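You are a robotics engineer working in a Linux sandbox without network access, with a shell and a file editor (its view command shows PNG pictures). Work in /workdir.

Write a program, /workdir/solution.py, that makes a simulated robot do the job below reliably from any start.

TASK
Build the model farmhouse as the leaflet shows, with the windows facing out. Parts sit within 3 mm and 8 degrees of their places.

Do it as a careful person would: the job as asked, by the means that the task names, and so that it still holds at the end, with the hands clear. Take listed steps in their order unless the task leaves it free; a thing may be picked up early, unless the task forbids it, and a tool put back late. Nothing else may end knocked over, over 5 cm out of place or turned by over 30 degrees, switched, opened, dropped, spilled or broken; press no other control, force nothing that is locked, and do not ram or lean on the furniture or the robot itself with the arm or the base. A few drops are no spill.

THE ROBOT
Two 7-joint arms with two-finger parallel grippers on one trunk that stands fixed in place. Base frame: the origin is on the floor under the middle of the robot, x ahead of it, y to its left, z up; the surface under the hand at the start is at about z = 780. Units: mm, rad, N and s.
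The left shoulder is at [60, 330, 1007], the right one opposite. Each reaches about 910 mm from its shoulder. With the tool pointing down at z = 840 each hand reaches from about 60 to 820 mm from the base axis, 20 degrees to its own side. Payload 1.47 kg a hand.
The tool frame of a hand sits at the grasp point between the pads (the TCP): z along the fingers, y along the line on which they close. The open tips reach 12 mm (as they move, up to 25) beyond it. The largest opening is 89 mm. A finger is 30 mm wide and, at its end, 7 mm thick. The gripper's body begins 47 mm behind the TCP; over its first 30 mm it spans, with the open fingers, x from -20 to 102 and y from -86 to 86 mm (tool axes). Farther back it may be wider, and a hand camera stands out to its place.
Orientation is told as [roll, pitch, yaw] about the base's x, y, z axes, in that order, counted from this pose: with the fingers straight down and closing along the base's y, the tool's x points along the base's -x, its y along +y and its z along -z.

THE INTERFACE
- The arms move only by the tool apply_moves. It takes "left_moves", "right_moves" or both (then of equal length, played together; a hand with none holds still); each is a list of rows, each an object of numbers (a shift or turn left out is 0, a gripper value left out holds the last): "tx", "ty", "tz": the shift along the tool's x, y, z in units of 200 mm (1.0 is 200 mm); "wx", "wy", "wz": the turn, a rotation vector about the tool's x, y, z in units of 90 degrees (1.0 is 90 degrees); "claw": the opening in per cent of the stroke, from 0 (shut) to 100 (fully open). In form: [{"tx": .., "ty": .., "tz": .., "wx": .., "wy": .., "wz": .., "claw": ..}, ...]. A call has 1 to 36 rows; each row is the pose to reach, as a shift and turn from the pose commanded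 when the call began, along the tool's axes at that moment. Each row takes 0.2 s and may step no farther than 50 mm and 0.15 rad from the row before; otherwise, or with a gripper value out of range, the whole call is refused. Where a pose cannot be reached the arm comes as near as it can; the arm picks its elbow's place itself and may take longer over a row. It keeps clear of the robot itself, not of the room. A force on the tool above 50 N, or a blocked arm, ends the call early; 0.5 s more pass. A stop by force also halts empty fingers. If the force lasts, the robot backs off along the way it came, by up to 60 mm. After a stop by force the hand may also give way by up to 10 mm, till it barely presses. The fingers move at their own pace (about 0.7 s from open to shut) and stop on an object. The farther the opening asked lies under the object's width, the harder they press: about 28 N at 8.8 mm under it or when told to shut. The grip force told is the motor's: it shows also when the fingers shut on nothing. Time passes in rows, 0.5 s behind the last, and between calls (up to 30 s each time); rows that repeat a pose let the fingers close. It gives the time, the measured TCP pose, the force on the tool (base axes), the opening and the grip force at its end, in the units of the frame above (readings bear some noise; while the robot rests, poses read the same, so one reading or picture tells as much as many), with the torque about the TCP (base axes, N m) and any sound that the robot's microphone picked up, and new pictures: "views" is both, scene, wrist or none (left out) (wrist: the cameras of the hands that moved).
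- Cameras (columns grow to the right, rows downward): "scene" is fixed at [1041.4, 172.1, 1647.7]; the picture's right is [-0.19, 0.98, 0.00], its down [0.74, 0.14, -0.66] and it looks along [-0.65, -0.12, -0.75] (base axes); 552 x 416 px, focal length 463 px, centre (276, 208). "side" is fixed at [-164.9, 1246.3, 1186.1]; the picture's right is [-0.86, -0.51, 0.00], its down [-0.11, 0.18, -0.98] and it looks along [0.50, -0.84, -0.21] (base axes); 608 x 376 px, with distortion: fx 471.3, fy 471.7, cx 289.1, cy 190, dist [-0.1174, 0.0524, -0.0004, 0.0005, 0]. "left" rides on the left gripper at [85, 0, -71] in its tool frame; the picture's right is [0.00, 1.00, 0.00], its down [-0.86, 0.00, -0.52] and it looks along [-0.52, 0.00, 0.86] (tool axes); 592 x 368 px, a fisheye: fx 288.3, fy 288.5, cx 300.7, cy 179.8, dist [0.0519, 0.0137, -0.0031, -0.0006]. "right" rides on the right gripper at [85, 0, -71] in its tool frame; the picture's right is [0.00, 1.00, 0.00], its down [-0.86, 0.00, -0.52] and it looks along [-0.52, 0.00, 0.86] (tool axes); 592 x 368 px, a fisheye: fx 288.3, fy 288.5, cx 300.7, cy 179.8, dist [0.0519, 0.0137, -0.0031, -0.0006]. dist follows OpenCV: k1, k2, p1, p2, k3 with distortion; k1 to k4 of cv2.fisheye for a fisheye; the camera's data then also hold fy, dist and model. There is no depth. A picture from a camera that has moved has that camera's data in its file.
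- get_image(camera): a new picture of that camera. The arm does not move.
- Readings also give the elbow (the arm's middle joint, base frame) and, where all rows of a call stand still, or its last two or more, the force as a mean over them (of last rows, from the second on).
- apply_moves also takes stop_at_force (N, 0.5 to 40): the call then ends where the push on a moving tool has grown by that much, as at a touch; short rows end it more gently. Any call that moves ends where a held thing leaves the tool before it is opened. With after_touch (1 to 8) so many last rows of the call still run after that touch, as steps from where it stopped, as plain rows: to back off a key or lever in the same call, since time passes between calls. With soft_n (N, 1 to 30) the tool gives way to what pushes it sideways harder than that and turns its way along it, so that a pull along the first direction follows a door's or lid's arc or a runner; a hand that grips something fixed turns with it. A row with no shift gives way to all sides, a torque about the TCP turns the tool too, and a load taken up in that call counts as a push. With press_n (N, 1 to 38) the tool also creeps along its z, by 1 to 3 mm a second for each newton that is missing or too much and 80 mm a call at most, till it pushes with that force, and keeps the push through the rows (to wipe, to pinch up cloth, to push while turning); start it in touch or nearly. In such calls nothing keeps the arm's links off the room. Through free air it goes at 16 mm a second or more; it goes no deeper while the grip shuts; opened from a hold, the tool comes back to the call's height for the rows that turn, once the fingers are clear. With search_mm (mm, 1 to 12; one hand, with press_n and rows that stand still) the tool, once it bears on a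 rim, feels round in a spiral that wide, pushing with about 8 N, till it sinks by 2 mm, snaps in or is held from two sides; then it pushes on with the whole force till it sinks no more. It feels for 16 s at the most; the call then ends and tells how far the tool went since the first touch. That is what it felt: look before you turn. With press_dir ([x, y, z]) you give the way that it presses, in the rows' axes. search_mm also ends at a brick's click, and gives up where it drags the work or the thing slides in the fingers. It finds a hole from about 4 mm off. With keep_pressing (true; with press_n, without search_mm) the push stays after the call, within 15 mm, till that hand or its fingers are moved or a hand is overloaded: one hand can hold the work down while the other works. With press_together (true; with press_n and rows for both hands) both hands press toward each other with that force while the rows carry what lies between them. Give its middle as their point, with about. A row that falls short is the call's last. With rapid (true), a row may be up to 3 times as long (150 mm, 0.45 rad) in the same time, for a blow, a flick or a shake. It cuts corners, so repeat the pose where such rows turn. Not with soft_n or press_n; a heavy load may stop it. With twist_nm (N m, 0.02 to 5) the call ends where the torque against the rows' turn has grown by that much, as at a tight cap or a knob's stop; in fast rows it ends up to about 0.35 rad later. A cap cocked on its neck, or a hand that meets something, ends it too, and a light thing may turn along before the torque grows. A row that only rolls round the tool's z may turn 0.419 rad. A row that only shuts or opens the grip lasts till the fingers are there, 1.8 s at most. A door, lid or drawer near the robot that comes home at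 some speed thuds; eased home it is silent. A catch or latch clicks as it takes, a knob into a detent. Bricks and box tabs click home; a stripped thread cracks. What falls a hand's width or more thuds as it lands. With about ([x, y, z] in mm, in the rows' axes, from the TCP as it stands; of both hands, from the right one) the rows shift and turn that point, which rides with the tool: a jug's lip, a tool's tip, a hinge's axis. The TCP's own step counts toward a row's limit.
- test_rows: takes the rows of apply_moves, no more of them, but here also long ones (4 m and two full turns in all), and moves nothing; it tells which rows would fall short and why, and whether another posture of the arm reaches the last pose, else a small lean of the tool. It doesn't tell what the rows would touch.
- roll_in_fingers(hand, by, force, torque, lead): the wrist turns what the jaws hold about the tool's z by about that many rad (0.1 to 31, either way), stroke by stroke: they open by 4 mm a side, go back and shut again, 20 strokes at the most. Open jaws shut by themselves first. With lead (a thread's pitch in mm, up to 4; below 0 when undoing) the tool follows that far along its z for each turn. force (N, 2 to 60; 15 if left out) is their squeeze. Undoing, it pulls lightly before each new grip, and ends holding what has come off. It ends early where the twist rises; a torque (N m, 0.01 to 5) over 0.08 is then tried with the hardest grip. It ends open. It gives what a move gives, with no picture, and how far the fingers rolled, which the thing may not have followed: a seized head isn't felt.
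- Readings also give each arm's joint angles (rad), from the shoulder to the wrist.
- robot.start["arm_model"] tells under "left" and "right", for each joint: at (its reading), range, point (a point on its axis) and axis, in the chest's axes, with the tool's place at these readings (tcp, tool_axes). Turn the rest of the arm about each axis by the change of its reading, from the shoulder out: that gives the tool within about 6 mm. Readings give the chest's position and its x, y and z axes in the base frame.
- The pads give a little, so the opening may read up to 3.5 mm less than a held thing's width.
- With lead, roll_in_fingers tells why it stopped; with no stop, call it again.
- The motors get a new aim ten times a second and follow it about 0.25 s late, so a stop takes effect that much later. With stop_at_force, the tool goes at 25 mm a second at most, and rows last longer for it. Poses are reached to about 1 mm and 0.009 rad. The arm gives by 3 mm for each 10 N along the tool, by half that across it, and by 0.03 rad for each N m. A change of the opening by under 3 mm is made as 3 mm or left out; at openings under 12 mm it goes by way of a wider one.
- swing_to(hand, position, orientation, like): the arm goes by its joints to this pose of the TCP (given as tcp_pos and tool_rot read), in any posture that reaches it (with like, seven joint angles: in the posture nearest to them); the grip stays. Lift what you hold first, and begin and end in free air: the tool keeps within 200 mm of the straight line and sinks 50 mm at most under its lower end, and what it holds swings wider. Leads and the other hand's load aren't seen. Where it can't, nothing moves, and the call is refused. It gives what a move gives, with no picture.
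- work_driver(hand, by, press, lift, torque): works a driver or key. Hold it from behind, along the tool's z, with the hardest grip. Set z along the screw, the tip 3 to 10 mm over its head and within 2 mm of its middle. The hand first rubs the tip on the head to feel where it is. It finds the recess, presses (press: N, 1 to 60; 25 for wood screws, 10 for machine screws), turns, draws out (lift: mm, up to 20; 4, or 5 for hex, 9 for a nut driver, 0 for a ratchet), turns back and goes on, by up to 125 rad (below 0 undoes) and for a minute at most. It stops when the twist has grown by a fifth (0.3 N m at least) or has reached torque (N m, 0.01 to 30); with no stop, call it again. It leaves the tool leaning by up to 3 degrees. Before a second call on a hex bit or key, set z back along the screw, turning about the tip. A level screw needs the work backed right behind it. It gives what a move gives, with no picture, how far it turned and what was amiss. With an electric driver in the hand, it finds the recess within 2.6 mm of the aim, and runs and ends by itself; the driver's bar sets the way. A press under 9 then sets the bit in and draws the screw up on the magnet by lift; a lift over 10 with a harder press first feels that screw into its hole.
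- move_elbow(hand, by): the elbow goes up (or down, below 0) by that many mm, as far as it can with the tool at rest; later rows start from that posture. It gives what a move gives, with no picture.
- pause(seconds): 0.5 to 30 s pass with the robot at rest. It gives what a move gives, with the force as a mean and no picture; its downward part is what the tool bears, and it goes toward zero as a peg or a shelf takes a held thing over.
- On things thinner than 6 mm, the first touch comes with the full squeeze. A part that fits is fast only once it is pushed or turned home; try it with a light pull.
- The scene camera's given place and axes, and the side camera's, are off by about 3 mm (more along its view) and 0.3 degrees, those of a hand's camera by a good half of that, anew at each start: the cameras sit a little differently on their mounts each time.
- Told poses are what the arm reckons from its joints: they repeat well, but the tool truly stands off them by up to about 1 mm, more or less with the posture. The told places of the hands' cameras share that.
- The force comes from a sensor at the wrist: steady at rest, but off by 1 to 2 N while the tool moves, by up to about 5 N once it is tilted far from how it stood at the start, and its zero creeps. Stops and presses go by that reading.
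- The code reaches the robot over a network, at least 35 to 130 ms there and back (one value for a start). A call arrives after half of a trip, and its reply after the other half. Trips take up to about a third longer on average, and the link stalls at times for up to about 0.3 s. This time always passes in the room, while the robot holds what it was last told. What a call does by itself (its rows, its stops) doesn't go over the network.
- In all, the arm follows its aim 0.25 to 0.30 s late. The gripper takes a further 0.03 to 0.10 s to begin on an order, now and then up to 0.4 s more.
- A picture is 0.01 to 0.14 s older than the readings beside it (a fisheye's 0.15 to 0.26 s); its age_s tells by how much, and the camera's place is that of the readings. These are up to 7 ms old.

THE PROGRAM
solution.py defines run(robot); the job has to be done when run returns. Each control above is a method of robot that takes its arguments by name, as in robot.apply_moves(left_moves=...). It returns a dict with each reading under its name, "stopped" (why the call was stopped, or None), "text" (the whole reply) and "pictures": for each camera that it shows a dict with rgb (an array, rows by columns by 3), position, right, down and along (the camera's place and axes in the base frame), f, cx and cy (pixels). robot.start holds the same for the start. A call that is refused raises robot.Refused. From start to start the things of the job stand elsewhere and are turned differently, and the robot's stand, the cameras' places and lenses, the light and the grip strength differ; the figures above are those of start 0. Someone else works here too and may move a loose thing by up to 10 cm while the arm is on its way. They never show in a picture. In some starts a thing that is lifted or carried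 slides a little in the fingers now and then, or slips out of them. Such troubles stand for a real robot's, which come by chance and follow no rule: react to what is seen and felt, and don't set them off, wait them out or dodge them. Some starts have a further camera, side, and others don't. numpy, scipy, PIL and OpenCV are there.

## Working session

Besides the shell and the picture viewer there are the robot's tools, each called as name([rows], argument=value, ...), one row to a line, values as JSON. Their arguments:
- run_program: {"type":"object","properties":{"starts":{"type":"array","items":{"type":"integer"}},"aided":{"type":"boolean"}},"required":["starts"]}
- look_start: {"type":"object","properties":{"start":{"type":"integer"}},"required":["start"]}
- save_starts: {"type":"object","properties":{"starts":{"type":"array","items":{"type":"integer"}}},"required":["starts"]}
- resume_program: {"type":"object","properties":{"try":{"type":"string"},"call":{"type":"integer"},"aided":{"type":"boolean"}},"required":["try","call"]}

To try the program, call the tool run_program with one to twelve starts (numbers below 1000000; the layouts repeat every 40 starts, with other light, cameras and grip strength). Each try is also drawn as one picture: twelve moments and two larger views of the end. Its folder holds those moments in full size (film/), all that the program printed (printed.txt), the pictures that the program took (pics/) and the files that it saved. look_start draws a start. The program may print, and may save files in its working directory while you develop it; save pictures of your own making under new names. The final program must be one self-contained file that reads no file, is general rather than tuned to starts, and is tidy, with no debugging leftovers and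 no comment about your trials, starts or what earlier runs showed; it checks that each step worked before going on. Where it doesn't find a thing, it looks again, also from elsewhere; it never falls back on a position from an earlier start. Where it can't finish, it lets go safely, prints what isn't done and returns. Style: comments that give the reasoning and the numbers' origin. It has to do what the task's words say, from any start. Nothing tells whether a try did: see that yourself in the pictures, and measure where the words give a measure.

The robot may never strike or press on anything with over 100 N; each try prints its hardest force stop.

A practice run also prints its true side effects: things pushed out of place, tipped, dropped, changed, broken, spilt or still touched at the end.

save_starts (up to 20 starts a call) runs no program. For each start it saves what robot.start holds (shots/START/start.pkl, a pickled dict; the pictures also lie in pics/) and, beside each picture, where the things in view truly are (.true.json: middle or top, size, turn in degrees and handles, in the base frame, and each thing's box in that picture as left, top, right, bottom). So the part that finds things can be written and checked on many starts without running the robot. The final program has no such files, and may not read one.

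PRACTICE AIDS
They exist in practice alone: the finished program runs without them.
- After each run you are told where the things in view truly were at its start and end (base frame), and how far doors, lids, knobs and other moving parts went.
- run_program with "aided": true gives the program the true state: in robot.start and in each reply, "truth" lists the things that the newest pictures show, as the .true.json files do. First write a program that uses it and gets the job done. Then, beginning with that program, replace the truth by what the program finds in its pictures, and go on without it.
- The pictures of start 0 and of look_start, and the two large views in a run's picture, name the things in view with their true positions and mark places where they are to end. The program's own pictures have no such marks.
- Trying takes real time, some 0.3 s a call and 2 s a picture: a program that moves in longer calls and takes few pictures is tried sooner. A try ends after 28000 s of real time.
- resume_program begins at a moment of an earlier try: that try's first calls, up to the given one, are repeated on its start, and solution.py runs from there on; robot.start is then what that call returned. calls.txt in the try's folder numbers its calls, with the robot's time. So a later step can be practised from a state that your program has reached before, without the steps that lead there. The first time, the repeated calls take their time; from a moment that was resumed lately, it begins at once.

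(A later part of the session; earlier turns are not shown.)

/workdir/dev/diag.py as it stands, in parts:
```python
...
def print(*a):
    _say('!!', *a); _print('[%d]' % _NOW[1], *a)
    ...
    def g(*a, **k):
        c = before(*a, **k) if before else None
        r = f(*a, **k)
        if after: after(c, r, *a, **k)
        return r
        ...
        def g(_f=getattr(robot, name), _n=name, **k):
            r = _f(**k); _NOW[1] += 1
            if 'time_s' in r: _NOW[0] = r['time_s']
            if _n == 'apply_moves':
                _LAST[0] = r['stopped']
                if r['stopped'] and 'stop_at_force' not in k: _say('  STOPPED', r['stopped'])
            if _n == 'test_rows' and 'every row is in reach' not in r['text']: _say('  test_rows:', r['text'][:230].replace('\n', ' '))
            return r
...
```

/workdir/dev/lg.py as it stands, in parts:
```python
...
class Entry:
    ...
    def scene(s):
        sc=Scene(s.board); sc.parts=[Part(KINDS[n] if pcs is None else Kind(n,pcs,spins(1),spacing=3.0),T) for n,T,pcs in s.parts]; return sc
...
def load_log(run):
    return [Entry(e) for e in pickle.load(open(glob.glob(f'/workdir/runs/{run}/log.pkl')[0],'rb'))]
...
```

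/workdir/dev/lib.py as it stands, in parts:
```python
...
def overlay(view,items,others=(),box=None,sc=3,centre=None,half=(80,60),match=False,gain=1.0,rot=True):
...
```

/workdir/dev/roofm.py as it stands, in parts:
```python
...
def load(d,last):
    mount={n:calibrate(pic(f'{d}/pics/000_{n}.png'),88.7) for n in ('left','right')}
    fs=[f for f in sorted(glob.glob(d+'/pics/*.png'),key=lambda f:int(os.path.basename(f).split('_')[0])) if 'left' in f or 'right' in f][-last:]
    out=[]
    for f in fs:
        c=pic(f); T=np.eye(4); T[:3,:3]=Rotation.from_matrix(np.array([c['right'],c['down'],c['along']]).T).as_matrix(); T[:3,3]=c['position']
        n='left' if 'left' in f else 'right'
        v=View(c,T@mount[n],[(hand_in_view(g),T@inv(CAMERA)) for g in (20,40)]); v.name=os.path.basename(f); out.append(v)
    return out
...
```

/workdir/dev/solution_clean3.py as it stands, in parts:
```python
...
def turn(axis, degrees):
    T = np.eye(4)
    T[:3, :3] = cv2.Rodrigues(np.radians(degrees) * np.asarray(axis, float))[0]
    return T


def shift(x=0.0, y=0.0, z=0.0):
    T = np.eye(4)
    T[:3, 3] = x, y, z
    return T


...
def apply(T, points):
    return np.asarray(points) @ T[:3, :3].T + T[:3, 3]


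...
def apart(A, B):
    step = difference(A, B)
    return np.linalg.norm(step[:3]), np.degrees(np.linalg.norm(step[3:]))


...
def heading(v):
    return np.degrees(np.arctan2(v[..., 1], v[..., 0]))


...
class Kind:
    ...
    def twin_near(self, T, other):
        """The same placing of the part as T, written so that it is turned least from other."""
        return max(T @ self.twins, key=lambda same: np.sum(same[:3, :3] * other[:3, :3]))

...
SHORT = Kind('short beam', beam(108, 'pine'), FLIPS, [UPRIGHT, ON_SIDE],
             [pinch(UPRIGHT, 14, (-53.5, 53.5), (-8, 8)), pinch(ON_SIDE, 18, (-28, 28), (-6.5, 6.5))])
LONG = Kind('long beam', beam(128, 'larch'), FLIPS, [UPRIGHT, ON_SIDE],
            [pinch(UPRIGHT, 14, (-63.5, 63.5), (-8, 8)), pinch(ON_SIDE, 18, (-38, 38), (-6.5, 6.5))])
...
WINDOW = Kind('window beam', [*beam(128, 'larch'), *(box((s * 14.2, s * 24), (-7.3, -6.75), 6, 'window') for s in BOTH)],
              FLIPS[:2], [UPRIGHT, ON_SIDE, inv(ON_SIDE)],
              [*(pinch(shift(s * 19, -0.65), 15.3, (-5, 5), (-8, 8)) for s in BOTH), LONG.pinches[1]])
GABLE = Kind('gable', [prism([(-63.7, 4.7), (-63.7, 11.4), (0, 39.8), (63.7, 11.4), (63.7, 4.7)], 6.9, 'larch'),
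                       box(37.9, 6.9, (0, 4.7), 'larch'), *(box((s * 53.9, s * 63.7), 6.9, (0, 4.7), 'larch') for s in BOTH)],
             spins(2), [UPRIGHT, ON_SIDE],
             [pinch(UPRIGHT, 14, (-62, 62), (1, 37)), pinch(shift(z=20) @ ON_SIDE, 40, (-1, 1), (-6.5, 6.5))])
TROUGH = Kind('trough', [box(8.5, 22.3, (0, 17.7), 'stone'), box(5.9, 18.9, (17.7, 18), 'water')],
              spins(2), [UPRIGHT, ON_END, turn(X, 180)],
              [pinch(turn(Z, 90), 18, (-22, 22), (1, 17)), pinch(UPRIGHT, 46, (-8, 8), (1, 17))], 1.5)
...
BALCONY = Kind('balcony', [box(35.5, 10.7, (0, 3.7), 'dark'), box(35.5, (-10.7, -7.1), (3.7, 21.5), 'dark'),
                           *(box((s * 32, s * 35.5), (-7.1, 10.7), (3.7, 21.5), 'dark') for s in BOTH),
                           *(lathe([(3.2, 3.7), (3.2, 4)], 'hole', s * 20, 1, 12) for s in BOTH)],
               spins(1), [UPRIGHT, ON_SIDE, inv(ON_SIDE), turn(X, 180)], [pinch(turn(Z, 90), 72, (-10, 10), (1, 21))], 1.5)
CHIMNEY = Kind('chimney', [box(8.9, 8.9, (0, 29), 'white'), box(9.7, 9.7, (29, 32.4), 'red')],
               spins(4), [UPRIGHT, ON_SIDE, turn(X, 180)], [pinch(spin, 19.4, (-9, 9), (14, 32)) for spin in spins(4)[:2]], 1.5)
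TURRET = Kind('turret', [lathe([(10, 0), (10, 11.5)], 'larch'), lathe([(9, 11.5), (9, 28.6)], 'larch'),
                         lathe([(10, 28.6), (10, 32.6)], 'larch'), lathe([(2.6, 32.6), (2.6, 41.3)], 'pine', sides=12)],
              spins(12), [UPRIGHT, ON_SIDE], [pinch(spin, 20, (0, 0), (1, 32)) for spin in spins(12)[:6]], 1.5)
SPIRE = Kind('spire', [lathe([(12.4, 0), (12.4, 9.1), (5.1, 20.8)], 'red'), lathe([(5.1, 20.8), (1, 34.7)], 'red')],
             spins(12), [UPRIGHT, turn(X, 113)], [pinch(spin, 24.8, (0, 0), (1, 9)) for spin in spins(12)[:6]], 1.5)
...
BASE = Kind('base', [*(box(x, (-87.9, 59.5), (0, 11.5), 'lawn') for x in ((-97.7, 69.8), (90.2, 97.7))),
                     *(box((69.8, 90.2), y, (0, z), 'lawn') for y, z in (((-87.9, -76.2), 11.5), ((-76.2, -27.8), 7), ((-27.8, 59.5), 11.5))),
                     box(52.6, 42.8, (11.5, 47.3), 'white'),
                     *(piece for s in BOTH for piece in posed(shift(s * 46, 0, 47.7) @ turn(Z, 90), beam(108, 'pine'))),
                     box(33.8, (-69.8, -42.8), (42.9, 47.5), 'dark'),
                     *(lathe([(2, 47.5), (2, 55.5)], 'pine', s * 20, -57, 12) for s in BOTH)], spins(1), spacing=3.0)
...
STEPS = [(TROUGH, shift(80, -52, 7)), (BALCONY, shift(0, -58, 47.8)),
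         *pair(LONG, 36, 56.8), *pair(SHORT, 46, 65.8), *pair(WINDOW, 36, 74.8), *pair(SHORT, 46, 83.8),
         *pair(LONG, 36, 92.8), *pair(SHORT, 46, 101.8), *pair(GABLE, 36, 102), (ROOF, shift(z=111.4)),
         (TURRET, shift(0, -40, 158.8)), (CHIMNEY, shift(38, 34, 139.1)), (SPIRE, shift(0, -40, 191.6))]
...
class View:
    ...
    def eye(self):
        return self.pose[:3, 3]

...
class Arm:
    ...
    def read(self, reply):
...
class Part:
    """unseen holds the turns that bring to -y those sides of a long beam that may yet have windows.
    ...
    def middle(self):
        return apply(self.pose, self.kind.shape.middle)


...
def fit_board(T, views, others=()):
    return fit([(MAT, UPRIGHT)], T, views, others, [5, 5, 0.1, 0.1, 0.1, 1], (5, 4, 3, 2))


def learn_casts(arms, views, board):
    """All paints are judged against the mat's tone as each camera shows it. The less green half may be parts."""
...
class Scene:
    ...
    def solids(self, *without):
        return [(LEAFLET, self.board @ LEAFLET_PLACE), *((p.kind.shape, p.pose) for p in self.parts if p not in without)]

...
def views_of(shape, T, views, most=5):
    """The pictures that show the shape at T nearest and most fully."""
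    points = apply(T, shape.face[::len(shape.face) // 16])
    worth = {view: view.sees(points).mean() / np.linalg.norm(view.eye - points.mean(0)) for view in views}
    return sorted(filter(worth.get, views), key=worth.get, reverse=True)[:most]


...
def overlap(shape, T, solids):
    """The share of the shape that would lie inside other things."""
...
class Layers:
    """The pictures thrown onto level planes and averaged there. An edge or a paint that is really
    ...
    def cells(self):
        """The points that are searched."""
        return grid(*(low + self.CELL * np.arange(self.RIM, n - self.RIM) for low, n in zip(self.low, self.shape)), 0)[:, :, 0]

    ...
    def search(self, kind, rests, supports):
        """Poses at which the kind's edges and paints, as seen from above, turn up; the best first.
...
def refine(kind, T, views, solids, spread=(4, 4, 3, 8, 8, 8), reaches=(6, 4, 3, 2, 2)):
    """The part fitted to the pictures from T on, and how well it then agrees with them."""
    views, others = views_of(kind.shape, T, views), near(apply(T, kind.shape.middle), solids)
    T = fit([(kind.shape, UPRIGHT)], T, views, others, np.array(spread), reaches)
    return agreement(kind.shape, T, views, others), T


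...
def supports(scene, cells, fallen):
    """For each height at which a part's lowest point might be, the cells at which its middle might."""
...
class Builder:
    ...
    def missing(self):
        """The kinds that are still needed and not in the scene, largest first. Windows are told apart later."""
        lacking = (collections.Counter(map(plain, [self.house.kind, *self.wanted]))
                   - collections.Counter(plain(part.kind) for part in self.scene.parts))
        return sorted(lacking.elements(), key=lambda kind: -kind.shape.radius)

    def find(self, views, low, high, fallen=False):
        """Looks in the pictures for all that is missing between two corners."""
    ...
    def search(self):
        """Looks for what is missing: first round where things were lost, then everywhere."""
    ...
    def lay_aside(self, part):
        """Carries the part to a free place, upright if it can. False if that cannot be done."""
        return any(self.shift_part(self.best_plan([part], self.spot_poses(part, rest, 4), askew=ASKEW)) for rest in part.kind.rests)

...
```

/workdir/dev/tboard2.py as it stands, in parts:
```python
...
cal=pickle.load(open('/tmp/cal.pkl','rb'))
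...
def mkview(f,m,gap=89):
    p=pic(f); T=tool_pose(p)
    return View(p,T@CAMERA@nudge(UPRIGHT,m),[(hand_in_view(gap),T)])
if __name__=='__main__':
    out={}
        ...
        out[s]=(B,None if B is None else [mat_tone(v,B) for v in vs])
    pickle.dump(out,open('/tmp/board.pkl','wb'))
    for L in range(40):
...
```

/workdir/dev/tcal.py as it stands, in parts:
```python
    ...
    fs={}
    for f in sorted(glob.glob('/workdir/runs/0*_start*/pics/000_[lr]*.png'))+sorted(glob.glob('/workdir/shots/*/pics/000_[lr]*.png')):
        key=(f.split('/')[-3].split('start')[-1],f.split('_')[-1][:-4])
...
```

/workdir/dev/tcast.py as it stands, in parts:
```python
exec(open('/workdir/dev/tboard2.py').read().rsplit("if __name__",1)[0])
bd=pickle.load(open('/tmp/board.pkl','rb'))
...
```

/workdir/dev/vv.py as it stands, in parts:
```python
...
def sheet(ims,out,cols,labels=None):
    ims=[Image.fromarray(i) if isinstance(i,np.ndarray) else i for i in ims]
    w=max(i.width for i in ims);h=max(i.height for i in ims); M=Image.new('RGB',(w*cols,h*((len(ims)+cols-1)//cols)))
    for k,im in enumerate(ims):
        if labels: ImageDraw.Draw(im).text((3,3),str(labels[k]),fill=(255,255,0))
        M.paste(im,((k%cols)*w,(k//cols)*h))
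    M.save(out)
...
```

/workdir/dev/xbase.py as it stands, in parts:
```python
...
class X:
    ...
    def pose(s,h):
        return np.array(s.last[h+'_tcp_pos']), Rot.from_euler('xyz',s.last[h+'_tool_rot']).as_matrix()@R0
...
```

```bash
cd /workdir && cp dev/solution_clean3.py solution.py; cut -c1-260 runs/045_start5003/diag.txt | head -70; grep -n "!!" runs/045_start83/diag.txt | head
```

```text
[  46| 28] FIND 12 views; missing []
[  46| 28] EASE trough 774 -496 797 up -1.00 0.00 0.00
[  46| 28] HANDOVER? trough
[  81| 30] GRASP right roof at 796 -460 815 cost 6.6 gap 24 tilt 16/15 lean 10 tip 0 1 37 -> 655 -460 791 real 249
[  85| 32]   confirm roof 0.71 -0.0 -1.4 2.2 / -0.2 -0.7 -0.1
[  90| 34]   lower 0.6 off 1.0 -0.3 0.1 / -0.0 -0.2 0.2 F 0.3 0.2 0.1 -
[  96| 38]   load 0.68 -1.3 0.8 1.0 / -2.8 -0.1 -0.1 gap 16.4
[ 101| 40]   lower 3.2 off 0.4 -0.2 -0.0 / 0.2 -0.2 -0.1 F 0.3 0.5 0.4 stopped in row 10
[ 106| 44]   confirm roof 0.79 0.1 0.7 0.1 / -0.2 -0.2 -0.0
[ 106| 44] EASE trough 774 -496 797 up -1.00 0.00 0.00
[ 106| 44] HANDOVER? trough
[ 106| 44] GRASP right trough at 774 -496 797 cost 11.0 gap 54 tilt 18/49 lean 10 tip -1 0 8 -> 562 110 794 real 302
[ 130| 47]   confirm trough 0.01 0.0 0.0 0.0 / 0.0 0.0 0.0
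[ 130| 47] !! the trough is no longer where it was
[ 145| 58] DETECT trough cpu 7 0.32 at 698 -514 790 up -0.98 0.20 -0.00
[ 145| 58] FIND 5 views; missing []
[ 145| 58] EASE trough 698 -514 790 up -0.98 0.20 -0.00
[ 145| 58] HANDOVER? trough
[ 145| 58] !! no way was found to bring a trough to its place
[ 191| 68] DETECT trough cpu 3 0.52 at 596 -514 791 up -0.07 -0.26 -0.96
[ 191| 68] FIND 5 views; missing []
[ 191| 68] EASE trough 596 -514 791 up -0.07 -0.26 -0.96
[ 191| 68] HANDOVER? trough
[ 191| 68] GRASP right roof at 655 -459 820 cost 0.4 gap 24 tilt 0/0 lean 0 tip 0 0 35 -> 700 -460 791 real 452
[ 224| 70]   confirm roof 0.67 0.2 -0.2 0.3 / -0.0 -0.1 0.0
[ 228| 72]   lower -0.1 off -0.0 -0.2 0.0 / -0.2 -0.1 -0.0 F -0.2 0.0 0.0 -
[ 235| 76]   load 0.60 -0.3 -0.2 -0.1 / 0.2 0.3 -0.0 gap 16.0
[ 239| 78]   lower 3.3 off -0.1 -0.1 0.0 / 0.1 -0.1 0.1 F -0.5 -0.1 0.0 stopped in row 9 
[ 244| 82]   confirm roof 0.68 0.4 0.1 -0.0 / -0.2 -0.0 -0.1
[ 244| 82] EASE trough 596 -514 791 up -0.07 -0.26 -0.96
[ 244| 82] HANDOVER? trough
[ 244| 82] GRASP right roof at 700 -460 821 cost 0.1 gap 24 tilt 0/0 lean 0 tip 0 0 35 -> 700 -460 791 real 534
[ 276| 84]   confirm roof 0.69 -0.0 -0.0 -0.0 / -0.2 -0.0 -0.0
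[ 280| 86]   lower 0.3 off 0.3 0.4 0.0 / 0.0 -0.1 0.0 F -0.1 0.0 0.1 -
[ 284| 90]   load 0.60 -0.1 -0.1 0.1 / -0.1 0.2 -0.1 gap 16.0
[ 289| 92]   lower 3.1 off -0.0 0.3 0.0 / 0.1 -0.0 0.1 F -0.4 -0.1 0.3 stopped in row 10
[ 294| 96]   confirm roof 0.70 0.4 0.1 0.2 / -0.1 0.1 -0.1
[ 294| 96] EASE trough 596 -514 791 up -0.07 -0.26 -0.96
[ 294| 96] HANDOVER? trough
[ 294| 96] GRASP right roof at 700 -459 821 cost 0.8 gap 24 tilt 0/0 lean 0 tip -0 -16 35 -> 700 -460 791 real 609
[ 325| 98]   confirm roof 0.71 -0.1 -0.3 0.4 / -0.2 0.1 -0.1
[ 330|100]   lower 0.0 off 0.0 0.1 0.0 / -0.0 0.0 0.0 F -0.2 0.0 0.1 -
[ 334|104]   load 0.65 -0.5 -0.1 0.3 / -0.1 0.3 -0.0 gap 16.0
[ 339|106]   lower 3.0 off 0.8 0.2 -0.0 / 0.0 -0.1 -0.0 F -0.2 0.1 0.4 stopped in row 10
[ 344|110]   confirm roof 0.70 -0.1 -0.4 0.7 / -0.2 0.0 -0.1
[ 344|110] EASE trough 596 -514 791 up -0.07 -0.26 -0.96
[ 344|110] HANDOVER? trough
[ 344|110] GRASP right roof at 701 -460 821 cost 0.8 gap 24 tilt 0/0 lean 0 tip 0 16 35 -> 700 -460 791 real 688
[ 375|112]   confirm roof 0.65 0.1 0.6 -0.1 / -0.3 -0.0 0.1
[ 380|114]   lower -0.9 off 0.2 -0.1 0.0 / -0.1 0.1 0.1 F -0.1 0.2 0.2 -
[ 384|118]   load 0.61 0.3 -0.1 0.2 / 0.1 0.1 0.1 gap 16.0
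[ 389|120]   lower 2.9 off 0.0 -0.6 -0.0 / 0.1 -0.1 -0.0 F 0.0 0.1 0.5 stopped in row 10
[ 394|124]   confirm roof 0.64 0.2 0.3 0.3 / -0.2 -0.0 0.1
[ 394|124] EASE trough 596 -514 791 up -0.07 -0.26 -0.96
[ 394|124] HANDOVER? trough
[ 394|124] GRASP right roof at 700 -460 821 cost 1.1 gap 24 tilt 0/0 lean 0 tip 0 0 35 -> 700 -460 791 real 771
[ 425|126]   confirm roof 0.66 -0.2 0.0 -0.0 / -0.2 0.1 0.0
[ 430|128]   lower 0.1 off 0.5 -0.4 0.0 / -0.3 0.2 -0.1 F 0.0 0.0 0.3 -
[ 434|132]   load 0.61 -0.1 -0.2 -0.2 / 0.2 0.1 -0.0 gap 16.0
[ 439|134]   lower 2.8 off -0.2 0.1 0.0 / 0.0 -0.1 -0.0 F -0.2 -0.1 0.4 stopped in row 10
[ 444|138]   confirm roof 0.68 0.3 0.4 0.4 / -0.3 -0.0 -0.1
[ 444|138] EASE trough 596 -514 791 up -0.07 -0.26 -0.96
[ 444|138] HANDOVER? trough
[ 444|138] GRASP right roof at 700 -459 821 cost 1.8 gap 24 tilt 0/0 lean 0 tip -0 -16 35 -> 700 -460 791 real 857
[ 475|140]   confirm roof 0.70 0.0 -0.5 0.4 / -0.2 0.0 -0.1
[ 480|142]   lower -0.9 off 0.9 -0.3 0.0 / -0.3 0.2 0.0 F 0.0 0.1 0.4 -
[ 484|146]   load 0.66 -0.6 -0.1 0.5 / 0.1 0.0 0.0 gap 16.0
[ 489|148]   lower 3.1 off -0.2 0.3 0.0 / -0.0 -0.0 -0.2 F 0.1 -0.1 0.5 stopped in row 9 
[ 494|152]   confirm roof 0.70 0.4 -0.2 0.7 / -0.3 0.1 0.0
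[ 494|152] EASE trough 596 -514 791 up -0.07 -0.26 -0.96
342:[1080|538] !! the house is no longer where it was
```

View /workdir/runs/045_start5003/film.png

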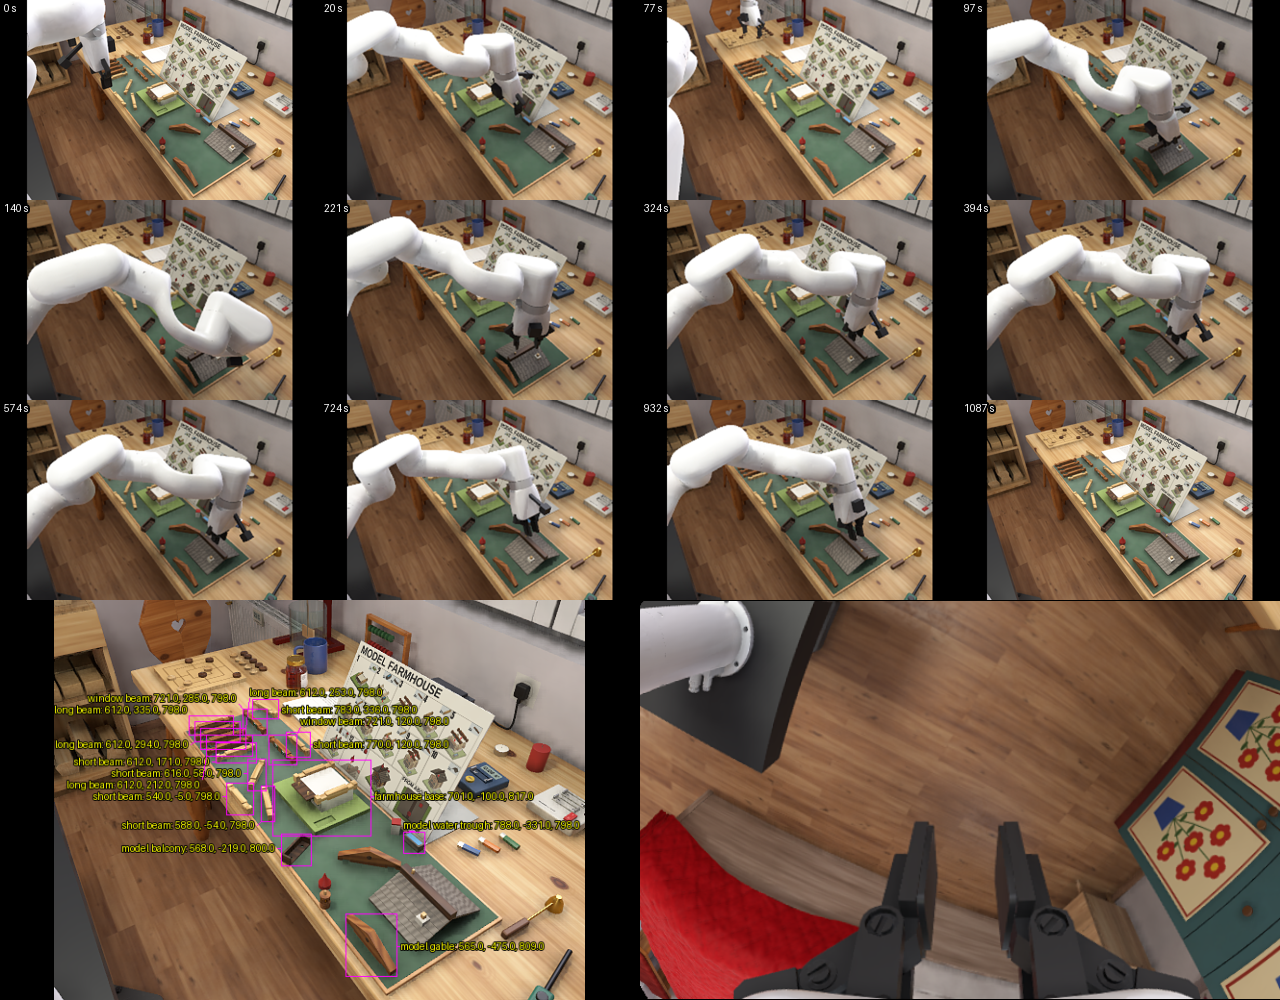

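```bash
cd /workdir && cat > /tmp/t4.py <<'E'
exec(open('/workdir/dev/lg.py').read().split("if __name__")[0])
cv2.setNumThreads(1)
L=load_log('045_start5003')
print([(e.call,e.what) for e in L][:40])
surv=[e for e in L if e.what=='find' and e.call==28]; views=[e.view for e in surv]
print([v.eye.round() for v in views]); print({tuple(v.cast.round(2)) for v in views})
e=[e for e in L if e.call==32][0]; sc=e.scene
for p in sc.parts: print(p.kind.name,p.middle.round(),p.pose[2,:3].round(2),'%.2f'%refine(p.kind,p.pose,views,sc.solids(p))[0])
tr=[p for p in sc.parts if p.kind is TROUGH][0]
T=shift(788,-331,789)@turn(Z,-178+90)
for R in (T,T@turn(Z,90)):
    s,U=refine(TROUGH,R,views,sc.solids(tr)); print('true',s,apply(U,TROUGH.shape.middle).round(1),heading(U[:3,0]))
s,U=max(refine(TROUGH,R,views,sc.solids(tr)) for R in (T,T@turn(Z,90)))
ims=[overlay(v,[(TROUGH.shape,U)],sc.solids(tr),half=(45,35),sc=4) for v in views_of(TROUGH.shape,U,views,4)]
ims+=[overlay(v,[(TROUGH.shape,tr.pose)],sc.solids(tr),half=(45,35),sc=4) for v in views_of(TROUGH.shape,tr.pose,views,4)]
e2=[e for e in L if e.call==70][0]; tr2=[p for p in e2.scene.parts if p.kind is TROUGH][0]; v2=[e.view for e in L if e.what=='find' and e.call==68]
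ims+=[overlay(v,[(TROUGH.shape,tr2.pose)],e2.scene.solids(tr2),half=(45,35),sc=4) for v in views_of(TROUGH.shape,tr2.pose,v2,4)]
sheet(ims,'/tmp/a.png',4)
lay=Layers(views,sc.board[:3,3]-[170,580,0],sc.board[:3,3]+[250,580,0],[])
for k,(s,T) in enumerate(lay.search(TROUGH,TROUGH.rests,supports(sc,lay.cells(),False))[:60]):
    m=apply(T,TROUGH.shape.middle)
    if k<12 or np.linalg.norm(m[:2]-[788,-331])<20: print(k,'%.3f'%s,m.round(),T[2,:3].round(1),'ov %.2f'%overlap(TROUGH.shape,T,sc.solids(tr)),'%.2f'%refine(TROUGH,T,views,sc.solids(tr))[0])
E
python /tmp/t4.py
```

```text
[(28, 'find'), (28, 'find'), (28, 'find'), (28, 'find'), (28, 'find'), (28, 'find'), (28, 'find'), (28, 'find'), (28, 'find'), (28, 'find'), (28, 'find'), (28, 'find'), (32, 'confirm'), (38, 'load'), (44, 'confirm'), (47, 'confirm'), (58, 'find'), (58, 'find'), (58, 'find'), (58, 'find'), (58, 'find'), (68, 'find'), (68, 'find'), (68, 'find'), (68, 'find'), (68, 'find'), (70, 'confirm'), (76, 'load'), (82, 'confirm'), (84, 'confirm'), (90, 'load'), (96, 'confirm'), (98, 'confirm'), (104, 'load'), (110, 'confirm'), (112, 'confirm'), (118, 'load'), (124, 'confirm'), (126, 'confirm'), (132, 'load')]
[array([ 588.,  -58., 1024.]), array([ 756., -145., 1024.]), array([ 588., -235., 1023.]), array([ 756., -321., 1023.]), array([ 585., -412., 1022.]), array([ 757., -501., 1022.]), array([ 590., -589., 1024.]), array([ 752.,   28., 1022.]), array([ 585.,  122., 1025.]), array([ 755.,  212., 1025.]), array([ 585.,  299., 1026.]), array([ 754.,  391., 1026.])]
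{(np.float32(-0.24), np.float32(0.0), np.float32(-0.02)), (np.float32(-0.14), np.float32(-0.01), np.float32(-0.01))}
base [701. -99. 817.] [ 0. -0.  1.] 0.60
roof [ 796. -460.  815.] [ 0.07 -0.    1.  ] 0.57
gable [ 565. -474.  808.] [0. 0. 1.] 0.51
gable [ 679. -320.  808.] [0. 0. 1.] 0.51
long beam [612. 295. 798.] [ 0. -0.  1.] 0.53
long beam [612. 254. 798.] [0. 0. 1.] 0.52
long beam [612. 213. 798.] [-0.  0.  1.] 0.51
long beam [612. 336. 798.] [ 0. -0.  1.] 0.48
window beam [721. 286. 798.] [0. 0. 1.] 0.46
window beam [721. 121. 798.] [-0. -0.  1.] 0.44
short beam [616.  59. 798.] [-0.  0.  1.] 0.62
short beam [541.  -4. 799.] [0. 0. 1.] 0.61
short beam [783. 336. 798.] [-0.  0.  1.] 0.56
short beam [770. 121. 797.] [0. 0. 1.] 0.56
short beam [612. 172. 798.] [ 0. -0.  1.] 0.55
short beam [588. -53. 798.] [ 0. -0.  1.] 0.54
balcony [ 568. -218.  800.] [-0. -0.  1.] 0.41
trough [ 774. -496.  797.] [-1.  0.  0.] 0.41
turret [ 546. -361.  809.] [-0. -0.  1.] 0.38
spire [ 571. -322.  806.] [ 0. -0.  1.] 0.54
chimney [ 780. -279.  804.] [0. 0. 1.] 0.52
true 0.033720778524768895 [ 785.4 -329.5  799.1] -83.31866454005052
true 0.3758099908480998 [ 788.8 -330.4  795.4] 1.7729634285686715
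0 0.114 [ 788. -330.  798.] [0. 0. 1.] ov 0.00 0.38
1 0.073 [ 788. -330.  798.] [ 0.  0. -1.] ov 0.00 0.30
2 0.072 [ 788. -330.  798.] [-1.  0.  0.] ov 0.00 0.22
3 0.039 [ 732. -508.  798.] [-1.  0.  0.] ov 0.28 0.28
4 0.037 [ 762. -510.  798.] [-1.  0.  0.] ov 0.21 0.13
5 0.036 [ 774. -496.  798.] [ 0.  0. -1.] ov 0.15 0.00
6 0.036 [ 774. -492.  798.] [-1.  0.  0.] ov 0.11 0.24
7 0.034 [ 776. -522.  798.] [-1.  0.  0.] ov 0.06 0.30
8 0.034 [ 788. -506.  798.] [-1.  0.  0.] ov 0.03 0.00
9 0.032 [ 764. -510.  798.] [ 0.  0. -1.] ov 0.18 0.22
10 0.032 [ 808. -316.  794.] [ 0.  0. -1.] ov 0.00 0.12
11 0.032 [ 810. -318.  789.] [ 0.  0. -1.] ov 0.00 0.15
15 0.030 [ 802. -320.  798.] [-1.  0.  0.] ov 0.00 0.15
23 0.027 [ 776. -328.  798.] [-1.  0.  0.] ov 0.00 0.16
41 0.022 [ 790. -318.  798.] [-1.  0.  0.] ov 0.00 0.11
```

View /tmp/a.png

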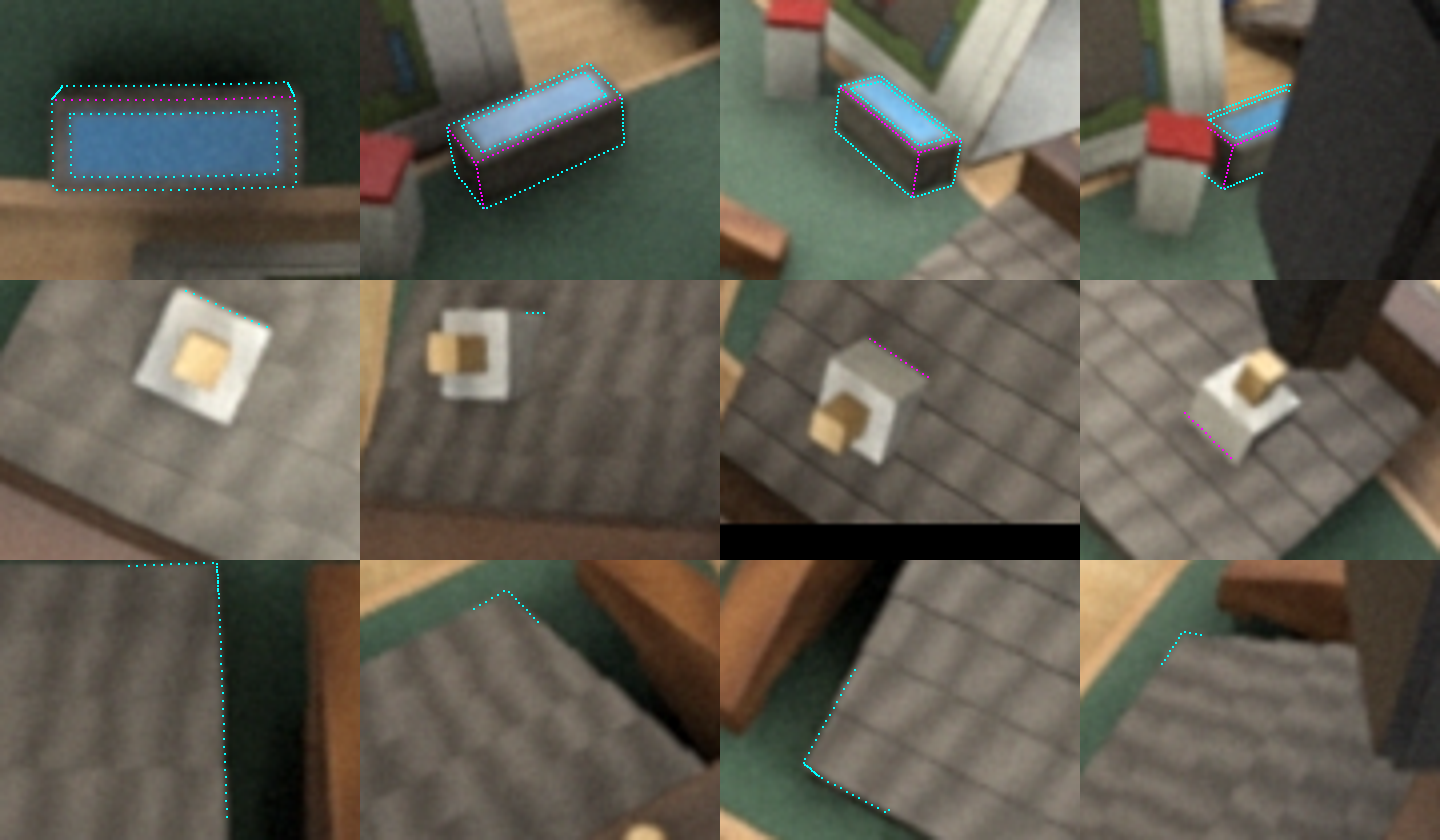

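```bash
cd /workdir
ls runs | awk -F_ '{print $1}' | uniq -c | tail -22 | tr '\n' ' '; du -sh runs; df -h . | tail -1; cat dev/tsurv.py dev/tdet.py | head -80; nproc; free -g | head -2
```

```text
      1 019       1 020       4 021       4 022       8 023       1 024       8 025       2 026       8 027       7 028       8 029       8 031       8 033       6 034       4 035       1 037       1 038       8 039       4 040       8 041       8 042       8 045 9.9G	runs
/dev/vda        252G   12G   70G  15% /
import sys; sys.path.insert(0,'/workdir/dev')
from lg import *
# tsurv.py run:call ... -- the first survey of a logged run, from an empty scene
for a in sys.argv[1:]:
    run,call=a.split(':'); L=load_log(run); E=[e for e in L if e.what=='find' and e.call==int(call)]; views=[e.view for e in E]; B=E[0].board; t=time.process_time()
    class R: start=pickle.load(open('/workdir/shots/1/start.pkl','rb'))
    b=Builder(R); b.scene=Scene(B); b.find(views,B[:3,3]-[170,580,0],B[:3,3]+[250,580,0])
    sc=sorted((round(float(refine(p.kind,p.pose,views,b.scene.solids(p))[0]),2),p.kind.name,p.middle.round().tolist(),round(float(p.kind.rest_angle(p.pose)))) for p in b.scene.parts)
    print(a,'missing',[k.name for k in b.missing()],[s for k,s in enumerate(sc) if k<1 or s[3]>0],'%.0fs'%(time.process_time()-t))
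import sys; sys.path.insert(0,'/workdir/dev')
from lg import *
# tdet.py run[:call] ...: redoes each local search of these runs
for a in sys.argv[1:]:
    run,*calls=a.split(':'); L=load_log(run)
    for call in map(int,calls) if calls else sorted({e.call for e in L if e.what=='find'}):
        E=[e for e in L if e.what=='find' and e.call==call]
        if len(E)>5 or not getattr(E[0],'lost',None): continue
        views=[e.view for e in E]; sc=E[0].scene; name,last,_=E[0].lost[0]
        if name in('house','base'): continue
        kind=plain(KINDS[name]); c=apply(last,kind.shape.middle); t=time.process_time()
        lay=Layers(views,c-150,c+150,[(p.kind.shape,p.pose) for p in sc.parts if p.kind.name in('house','base')])
        r=detect(sc,lay,kind,1,[last],True,False)
        old=[l.strip()[10:90] for l in open(f'/workdir/runs/{run}/diag.txt') if 'DETECT' in l and int(l.split('|')[1].split(']')[0])==call]
        print(run,call,name,*['%.2f %s %s'%(refine(kind,T,views,sc.solids())[0],apply(T,kind.shape.middle).round(),T[2,:3].round(2)) for T in r],'cpu %.0f'%(time.process_time()-t),'| was',old[-1:] ,flush=True)
2
               total        used        free      shared  buff/cache   available
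Mem:               3           0           3           0           0           3
```

```bash
cd /workdir && mkdir -p dev/bench && cat > dev/bench.py <<'E'
exec(open('/workdir/dev/tboard2.py').read().rsplit("if __name__",1)[0])
KINDS={k.name:k for k in KIT+[WINDOW]}
def run_dirs():
    ds={}
    for d in sorted(glob.glob('/workdir/runs/0*_start*')):
        n,s=os.path.basename(d).split('_start')
        if int(n)>=25 and s.isdigit() and (s,'left') in cal and len(glob.glob(d+'/pics/*.png'))>100: ds[s]=d
    return ds
class FakeArm: pass
def survey_of(s,d):
    arms={n:FakeArm() for n in ('left','right')}
    for a in arms.values(): a.cast=np.zeros(3,np.float32)
    def mk(f):
        n=f.split('_')[-1][:-4]; v=mkview(f,cal[s,n][1]); v.cast=arms[n].cast; return v
    fs=sorted([f for f in glob.glob(d+'/pics/*.png') if f.endswith(('left.png','right.png'))],key=lambda f:int(os.path.basename(f).split('_')[0]))
    start=[mk(f) for f in fs[:2]]; B=pickle.load(open('/tmp/board.pkl','rb'))[s][0]
    learn_casts(arms.values(),start,B)
    views=[mk(f) for f in fs[2:14]]; B=fit_board(B,views); learn_casts(arms.values(),views,B)
    return views,B
def builder(B):
    b=Builder.__new__(Builder); b.house=Part(BASE,None); b.wanted=[k for k,_ in STEPS]; b.scene=Scene(B); return b
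if __name__=='__main__':
    for k,(s,d) in enumerate(run_dirs().items()):
        if k%2!=int(sys.argv[1]) or os.path.exists(f'/workdir/dev/bench/{s}.pkl'): continue
        t=time.process_time(); views,B=survey_of(s,d); b=builder(B); lo,hi=B[:3,3]-[170,580,0],B[:3,3]+[250,580,0]
        b.find(views,lo,hi); sc=b.scene; solids=sc.solids()
        lay=Layers(views,lo,hi,[(BASE.shape,b.house.pose)]); sup=supports(sc,lay.cells(),False); ghosts=[]
        for kind in (GABLE,LONG,SHORT,BALCONY,TROUGH,CHIMNEY,TURRET,SPIRE):
            tried=[]
            for _,T in lay.search(kind,kind.rests,sup):
                if len(tried)>=17: break
                if overlap(kind.shape,T,solids)<0.1 and not any((np.array(apart(kind.twin_near(T,U),U))<(12,20)).all() for U in tried):
                    tried.append(T); score,T=refine(kind,T,views,solids)
                    if score>0.12 and overlap(kind.shape,T,solids)<0.1: ghosts.append((kind.name,T,score))
        pickle.dump(dict(dir=d,parts=[(p.kind.name,p.pose) for p in sc.parts],ghosts=ghosts),open(f'/workdir/dev/bench/{s}.pkl','wb'))
        true=sorted((round(float(refine(p.kind,p.pose,views,sc.solids(p))[0]),2),p.kind.name) for p in sc.parts)
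        print(s,'missing',[k.name for k in b.missing()],true[:2],'ghosts',sorted([(round(float(g[2]),2),g[0]) for g in ghosts])[::-1][:3],'%.0fs'%(time.process_time()-t),flush=True)
E
export OMP_NUM_THREADS=1 OPENBLAS_NUM_THREADS=1; (python dev/bench.py 0 > /tmp/b0.txt 2>&1 & python dev/bench.py 1 > /tmp/b1.txt 2>&1; wait); cat /tmp/b0.txt /tmp/b1.txt
```

```text
Still running in the background as job /tmp/bash_jobs.1000/ed4ef360b16e (pid 7232).
```

```bash
cd /workdir; cat /tmp/b0.txt /tmp/b1.txt; ps aux | grep bench | head -3
```

```text
11 missing [] [(0.43, 'window beam'), (0.49, 'window beam')] ghosts [(0.24, 'chimney'), (0.22, 'trough'), (0.22, 'chimney')] 36s
22 missing [] [(0.44, 'long beam'), (0.45, 'turret')] ghosts [(0.29, 'balcony'), (0.26, 'balcony'), (0.25, 'short beam')] 52s
25 missing [] [(0.46, 'long beam'), (0.49, 'balcony')] ghosts [(0.25, 'short beam'), (0.23, 'turret'), (0.22, 'short beam')] 37s
1004 missing [] [(0.43, 'short beam'), (0.46, 'turret')] ghosts [(0.35, 'balcony'), (0.26, 'chimney'), (0.26, 'balcony')] 41s
1016 missing [] [(0.41, 'window beam'), (0.42, 'turret')] ghosts [(0.41, 'balcony'), (0.3, 'trough'), (0.26, 'trough')] 46s
13 missing [] [(0.37, 'turret'), (0.4, 'window beam')] ghosts [(0.34, 'trough'), (0.23, 'trough'), (0.23, 'chimney')] 46s
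6 missing [] [(0.36, 'window beam'), (0.37, 'turret')] ghosts [(0.23, 'chimney'), (0.21, 'short beam'), (0.21, 'short beam')] 50s
1008 missing [] [(0.45, 'window beam'), (0.46, 'turret')] ghosts [(0.33, 'trough'), (0.21, 'short beam'), (0.21, 'short beam')] 35s
1012 missing [] [(0.43, 'long beam'), (0.43, 'trough')] ghosts [(0.29, 'balcony'), (0.27, 'balcony'), (0.25, 'chimney')] 47s
1021 missing [] [(0.42, 'long beam'), (0.45, 'turret')] ghosts [(0.28, 'balcony'), (0.26, 'balcony'), (0.23, 'chimney')] 42s
41 missing [] [(0.42, 'window beam'), (0.43, 'long beam')] ghosts [(0.33, 'trough'), (0.23, 'short beam'), (0.23, 'long beam')] 47s
43 missing [] [(0.38, 'turret'), (0.41, 'trough')] ghosts [(0.31, 'trough'), (0.23, 'chimney'), (0.23, 'chimney')] 43s
45 missing [] [(0.4, 'long beam'), (0.4, 'window beam')] ghosts [(0.27, 'chimney'), (0.24, 'short beam'), (0.19, 'short beam')] 46s
48 missing [] [(0.43, 'window beam'), (0.44, 'window beam')] ghosts [(0.22, 'short beam'), (0.2, 'short beam'), (0.2, 'chimney')] 46s
54 missing [] [(0.38, 'short beam'), (0.4, 'window beam')] ghosts [(0.28, 'chimney'), (0.24, 'trough'), (0.24, 'balcony')] 53s
83 missing [] [(0.38, 'window beam'), (0.39, 'trough')] ghosts [(0.24, 'trough'), (0.23, 'short beam'), (0.23, 'chimney')] 47s
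31 missing [] [(0.42, 'window beam'), (0.44, 'trough')] ghosts [(0.28, 'trough'), (0.26, 'chimney'), (0.25, 'chimney')] 52s
33 missing [] [(0.43, 'window beam'), (0.44, 'window beam')] ghosts [(0.3, 'balcony'), (0.28, 'balcony'), (0.23, 'chimney')] 48s
35 missing [] [(0.45, 'turret'), (0.46, 'trough')] ghosts [(0.25, 'short beam'), (0.25, 'balcony'), (0.24, 'chimney')] 40s
38 missing [] [(0.43, 'balcony'), (0.43, 'turret')] ghosts [(0.28, 'balcony'), (0.22, 'chimney'), (0.22, 'chimney')] 47s
2003 missing [] [(0.29, 'trough'), (0.36, 'turret')] ghosts [(0.37, 'trough'), (0.31, 'trough'), (0.3, 'trough')] 37s
2019 missing [] [(0.4, 'short beam'), (0.4, 'trough')] ghosts [(0.29, 'balcony'), (0.28, 'trough'), (0.23, 'trough')] 50s
2032 missing [] [(0.37, 'turret'), (0.41, 'short beam')] ghosts [(0.33, 'balcony'), (0.28, 'balcony'), (0.26, 'balcony')] 54s
4001 missing [] [(0.35, 'short beam'), (0.37, 'window beam')] ghosts [(0.31, 'trough'), (0.27, 'short beam'), (0.23, 'short beam')] 55s
4012 missing [] [(0.33, 'short beam'), (0.37, 'long beam')] ghosts [(0.27, 'balcony'), (0.25, 'long beam'), (0.24, 'trough')] 64s
4023 missing [] [(0.42, 'turret'), (0.47, 'long beam')] ghosts [(0.25, 'trough'), (0.25, 'balcony'), (0.23, 'short beam')] 35s
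4032 missing [] [(0.34, 'window beam'), (0.37, 'window beam')] ghosts [(0.28, 'chimney'), (0.22, 'chimney'), (0.22, 'balcony')] 52s
4 missing [] [(0.42, 'short beam'), (0.45, 'window beam')] ghosts [(0.38, 'balcony'), (0.27, 'chimney'), (0.25, 'balcony')] 41s
5015 missing [] [(0.31, 'short beam'), (0.39, 'window beam')] ghosts [(0.24, 'chimney'), (0.23, 'chimney'), (0.23, 'chimney')] 50s
5036 missing [] [(0.38, 'short beam'), (0.38, 'window beam')] ghosts [(0.26, 'balcony'), (0.23, 'short beam'), (0.23, 'balcony')] 55s
19 missing [] [(0.45, 'trough'), (0.46, 'turret')] ghosts [(0.24, 'balcony'), (0.23, 'short beam'), (0.22, 'short beam')] 40s
23 missing [] [(0.41, 'turret'), (0.43, 'window beam')] ghosts [(0.3, 'balcony'), (0.3, 'balcony'), (0.27, 'trough')] 44s
27 missing [] [(0.4, 'turret'), (0.42, 'long beam')] ghosts [(0.27, 'chimney'), (0.24, 'chimney'), (0.23, 'short beam')] 54s
1015 missing [] [(0.34, 'turret'), (0.48, 'trough')] ghosts [(0.26, 'trough'), (0.26, 'chimney'), (0.23, 'chimney')] 39s
1028 missing [] [(0.37, 'turret'), (0.45, 'window beam')] ghosts [(0.33, 'trough'), (0.31, 'balcony'), (0.3, 'balcony')] 43s
24 missing [] [(0.36, 'turret'), (0.37, 'short beam')] ghosts [(0.25, 'chimney'), (0.24, 'short beam'), (0.24, 'chimney')] 49s
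1002 missing [] [(0.42, 'trough'), (0.42, 'window beam')] ghosts [(0.27, 'trough'), (0.25, 'trough'), (0.23, 'short beam')] 45s
1009 missing [] [(0.41, 'short beam'), (0.45, 'balcony')] ghosts [(0.29, 'chimney'), (0.28, 'trough'), (0.26, 'trough')] 41s
1017 missing [] [(0.39, 'long beam'), (0.42, 'window beam')] ghosts [(0.25, 'balcony'), (0.23, 'short beam'), (0.22, 'chimney')] 43s
40 missing [] [(0.44, 'short beam'), (0.44, 'turret')] ghosts [(0.3, 'chimney'), (0.25, 'chimney'), (0.23, 'chimney')] 40s
42 missing [] [(0.42, 'turret'), (0.44, 'trough')] ghosts [(0.32, 'trough'), (0.26, 'trough'), (0.25, 'chimney')] 36s
44 missing [] [(0.39, 'short beam'), (0.42, 'long beam')] ghosts [(0.4, 'balcony'), (0.24, 'short beam'), (0.22, 'trough')] 45s
47 missing [] [(0.42, 'turret'), (0.45, 'balcony')] ghosts [(0.28, 'trough'), (0.28, 'chimney'), (0.25, 'trough')] 45s
52 missing [] [(0.31, 'short beam'), (0.4, 'long beam')] ghosts [(0.27, 'balcony'), (0.27, 'balcony'), (0.26, 'long beam')] 50s
57 missing [] [(0.38, 'long beam'), (0.42, 'balcony')] ghosts [(0.25, 'short beam'), (0.25, 'chimney'), (0.22, 'chimney')] 47s
30 missing [] [(0.35, 'turret'), (0.42, 'balcony')] ghosts [(0.24, 'chimney'), (0.22, 'short beam'), (0.22, 'chimney')] 49s
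32 missing [] [(0.44, 'window beam'), (0.45, 'window beam')] ghosts [(0.3, 'chimney'), (0.29, 'balcony'), (0.28, 'balcony')] 36s
34 missing [] [(0.42, 'turret'), (0.45, 'trough')] ghosts [(0.25, 'short beam'), (0.25, 'chimney'), (0.23, 'short beam')] 40s
37 missing [] [(0.44, 'window beam'), (0.45, 'short beam')] ghosts [(0.28, 'trough'), (0.27, 'trough'), (0.27, 'trough')] 44s
39 missing [] [(0.4, 'trough'), (0.4, 'turret')] ghosts [(0.32, 'balcony'), (0.22, 'trough'), (0.22, 'short beam')] 47s
2011 missing [] [(0.42, 'window beam'), (0.48, 'window beam')] ghosts [(0.22, 'chimney'), (0.22, 'chimney'), (0.2, 'trough')] 42s
2026 missing [] [(0.31, 'turret'), (0.42, 'window beam')] ghosts [(0.36, 'trough'), (0.33, 'balcony'), (0.29, 'balcony')] 43s
2039 missing [] [(0.41, 'turret'), (0.42, 'long beam')] ghosts [(0.29, 'balcony'), (0.25, 'chimney'), (0.23, 'balcony')] 42s
4006 missing [] [(0.38, 'window beam'), (0.39, 'short beam')] ghosts [(0.31, 'trough'), (0.24, 'short beam'), (0.22, 'trough')] 49s
4017 missing [] [(0.38, 'window beam'), (0.39, 'long beam')] ghosts [(0.29, 'balcony'), (0.25, 'trough'), (0.22, 'short beam')] 52s
4028 missing [] [(0.43, 'turret'), (0.47, 'trough')] ghosts [(0.31, 'balcony'), (0.3, 'chimney'), (0.27, 'balcony')] 37s
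4037 missing [] [(0.43, 'trough'), (0.43, 'window beam')] ghosts [(0.26, 'balcony'), (0.24, 'balcony'), (0.23, 'short beam')] 48s
5009 missing [] [(0.38, 'short beam'), (0.42, 'balcony')] ghosts [(0.28, 'trough'), (0.27, 'chimney'), (0.26, 'chimney')] 47s
5027 missing [] [(0.41, 'turret'), (0.45, 'long beam')] ghosts [(0.26, 'chimney'), (0.26, 'chimney'), (0.26, 'chimney')] 42s
agent     7578  0.0  0.0   4320  2668 ?        S    04:34   0:00 grep bench
```

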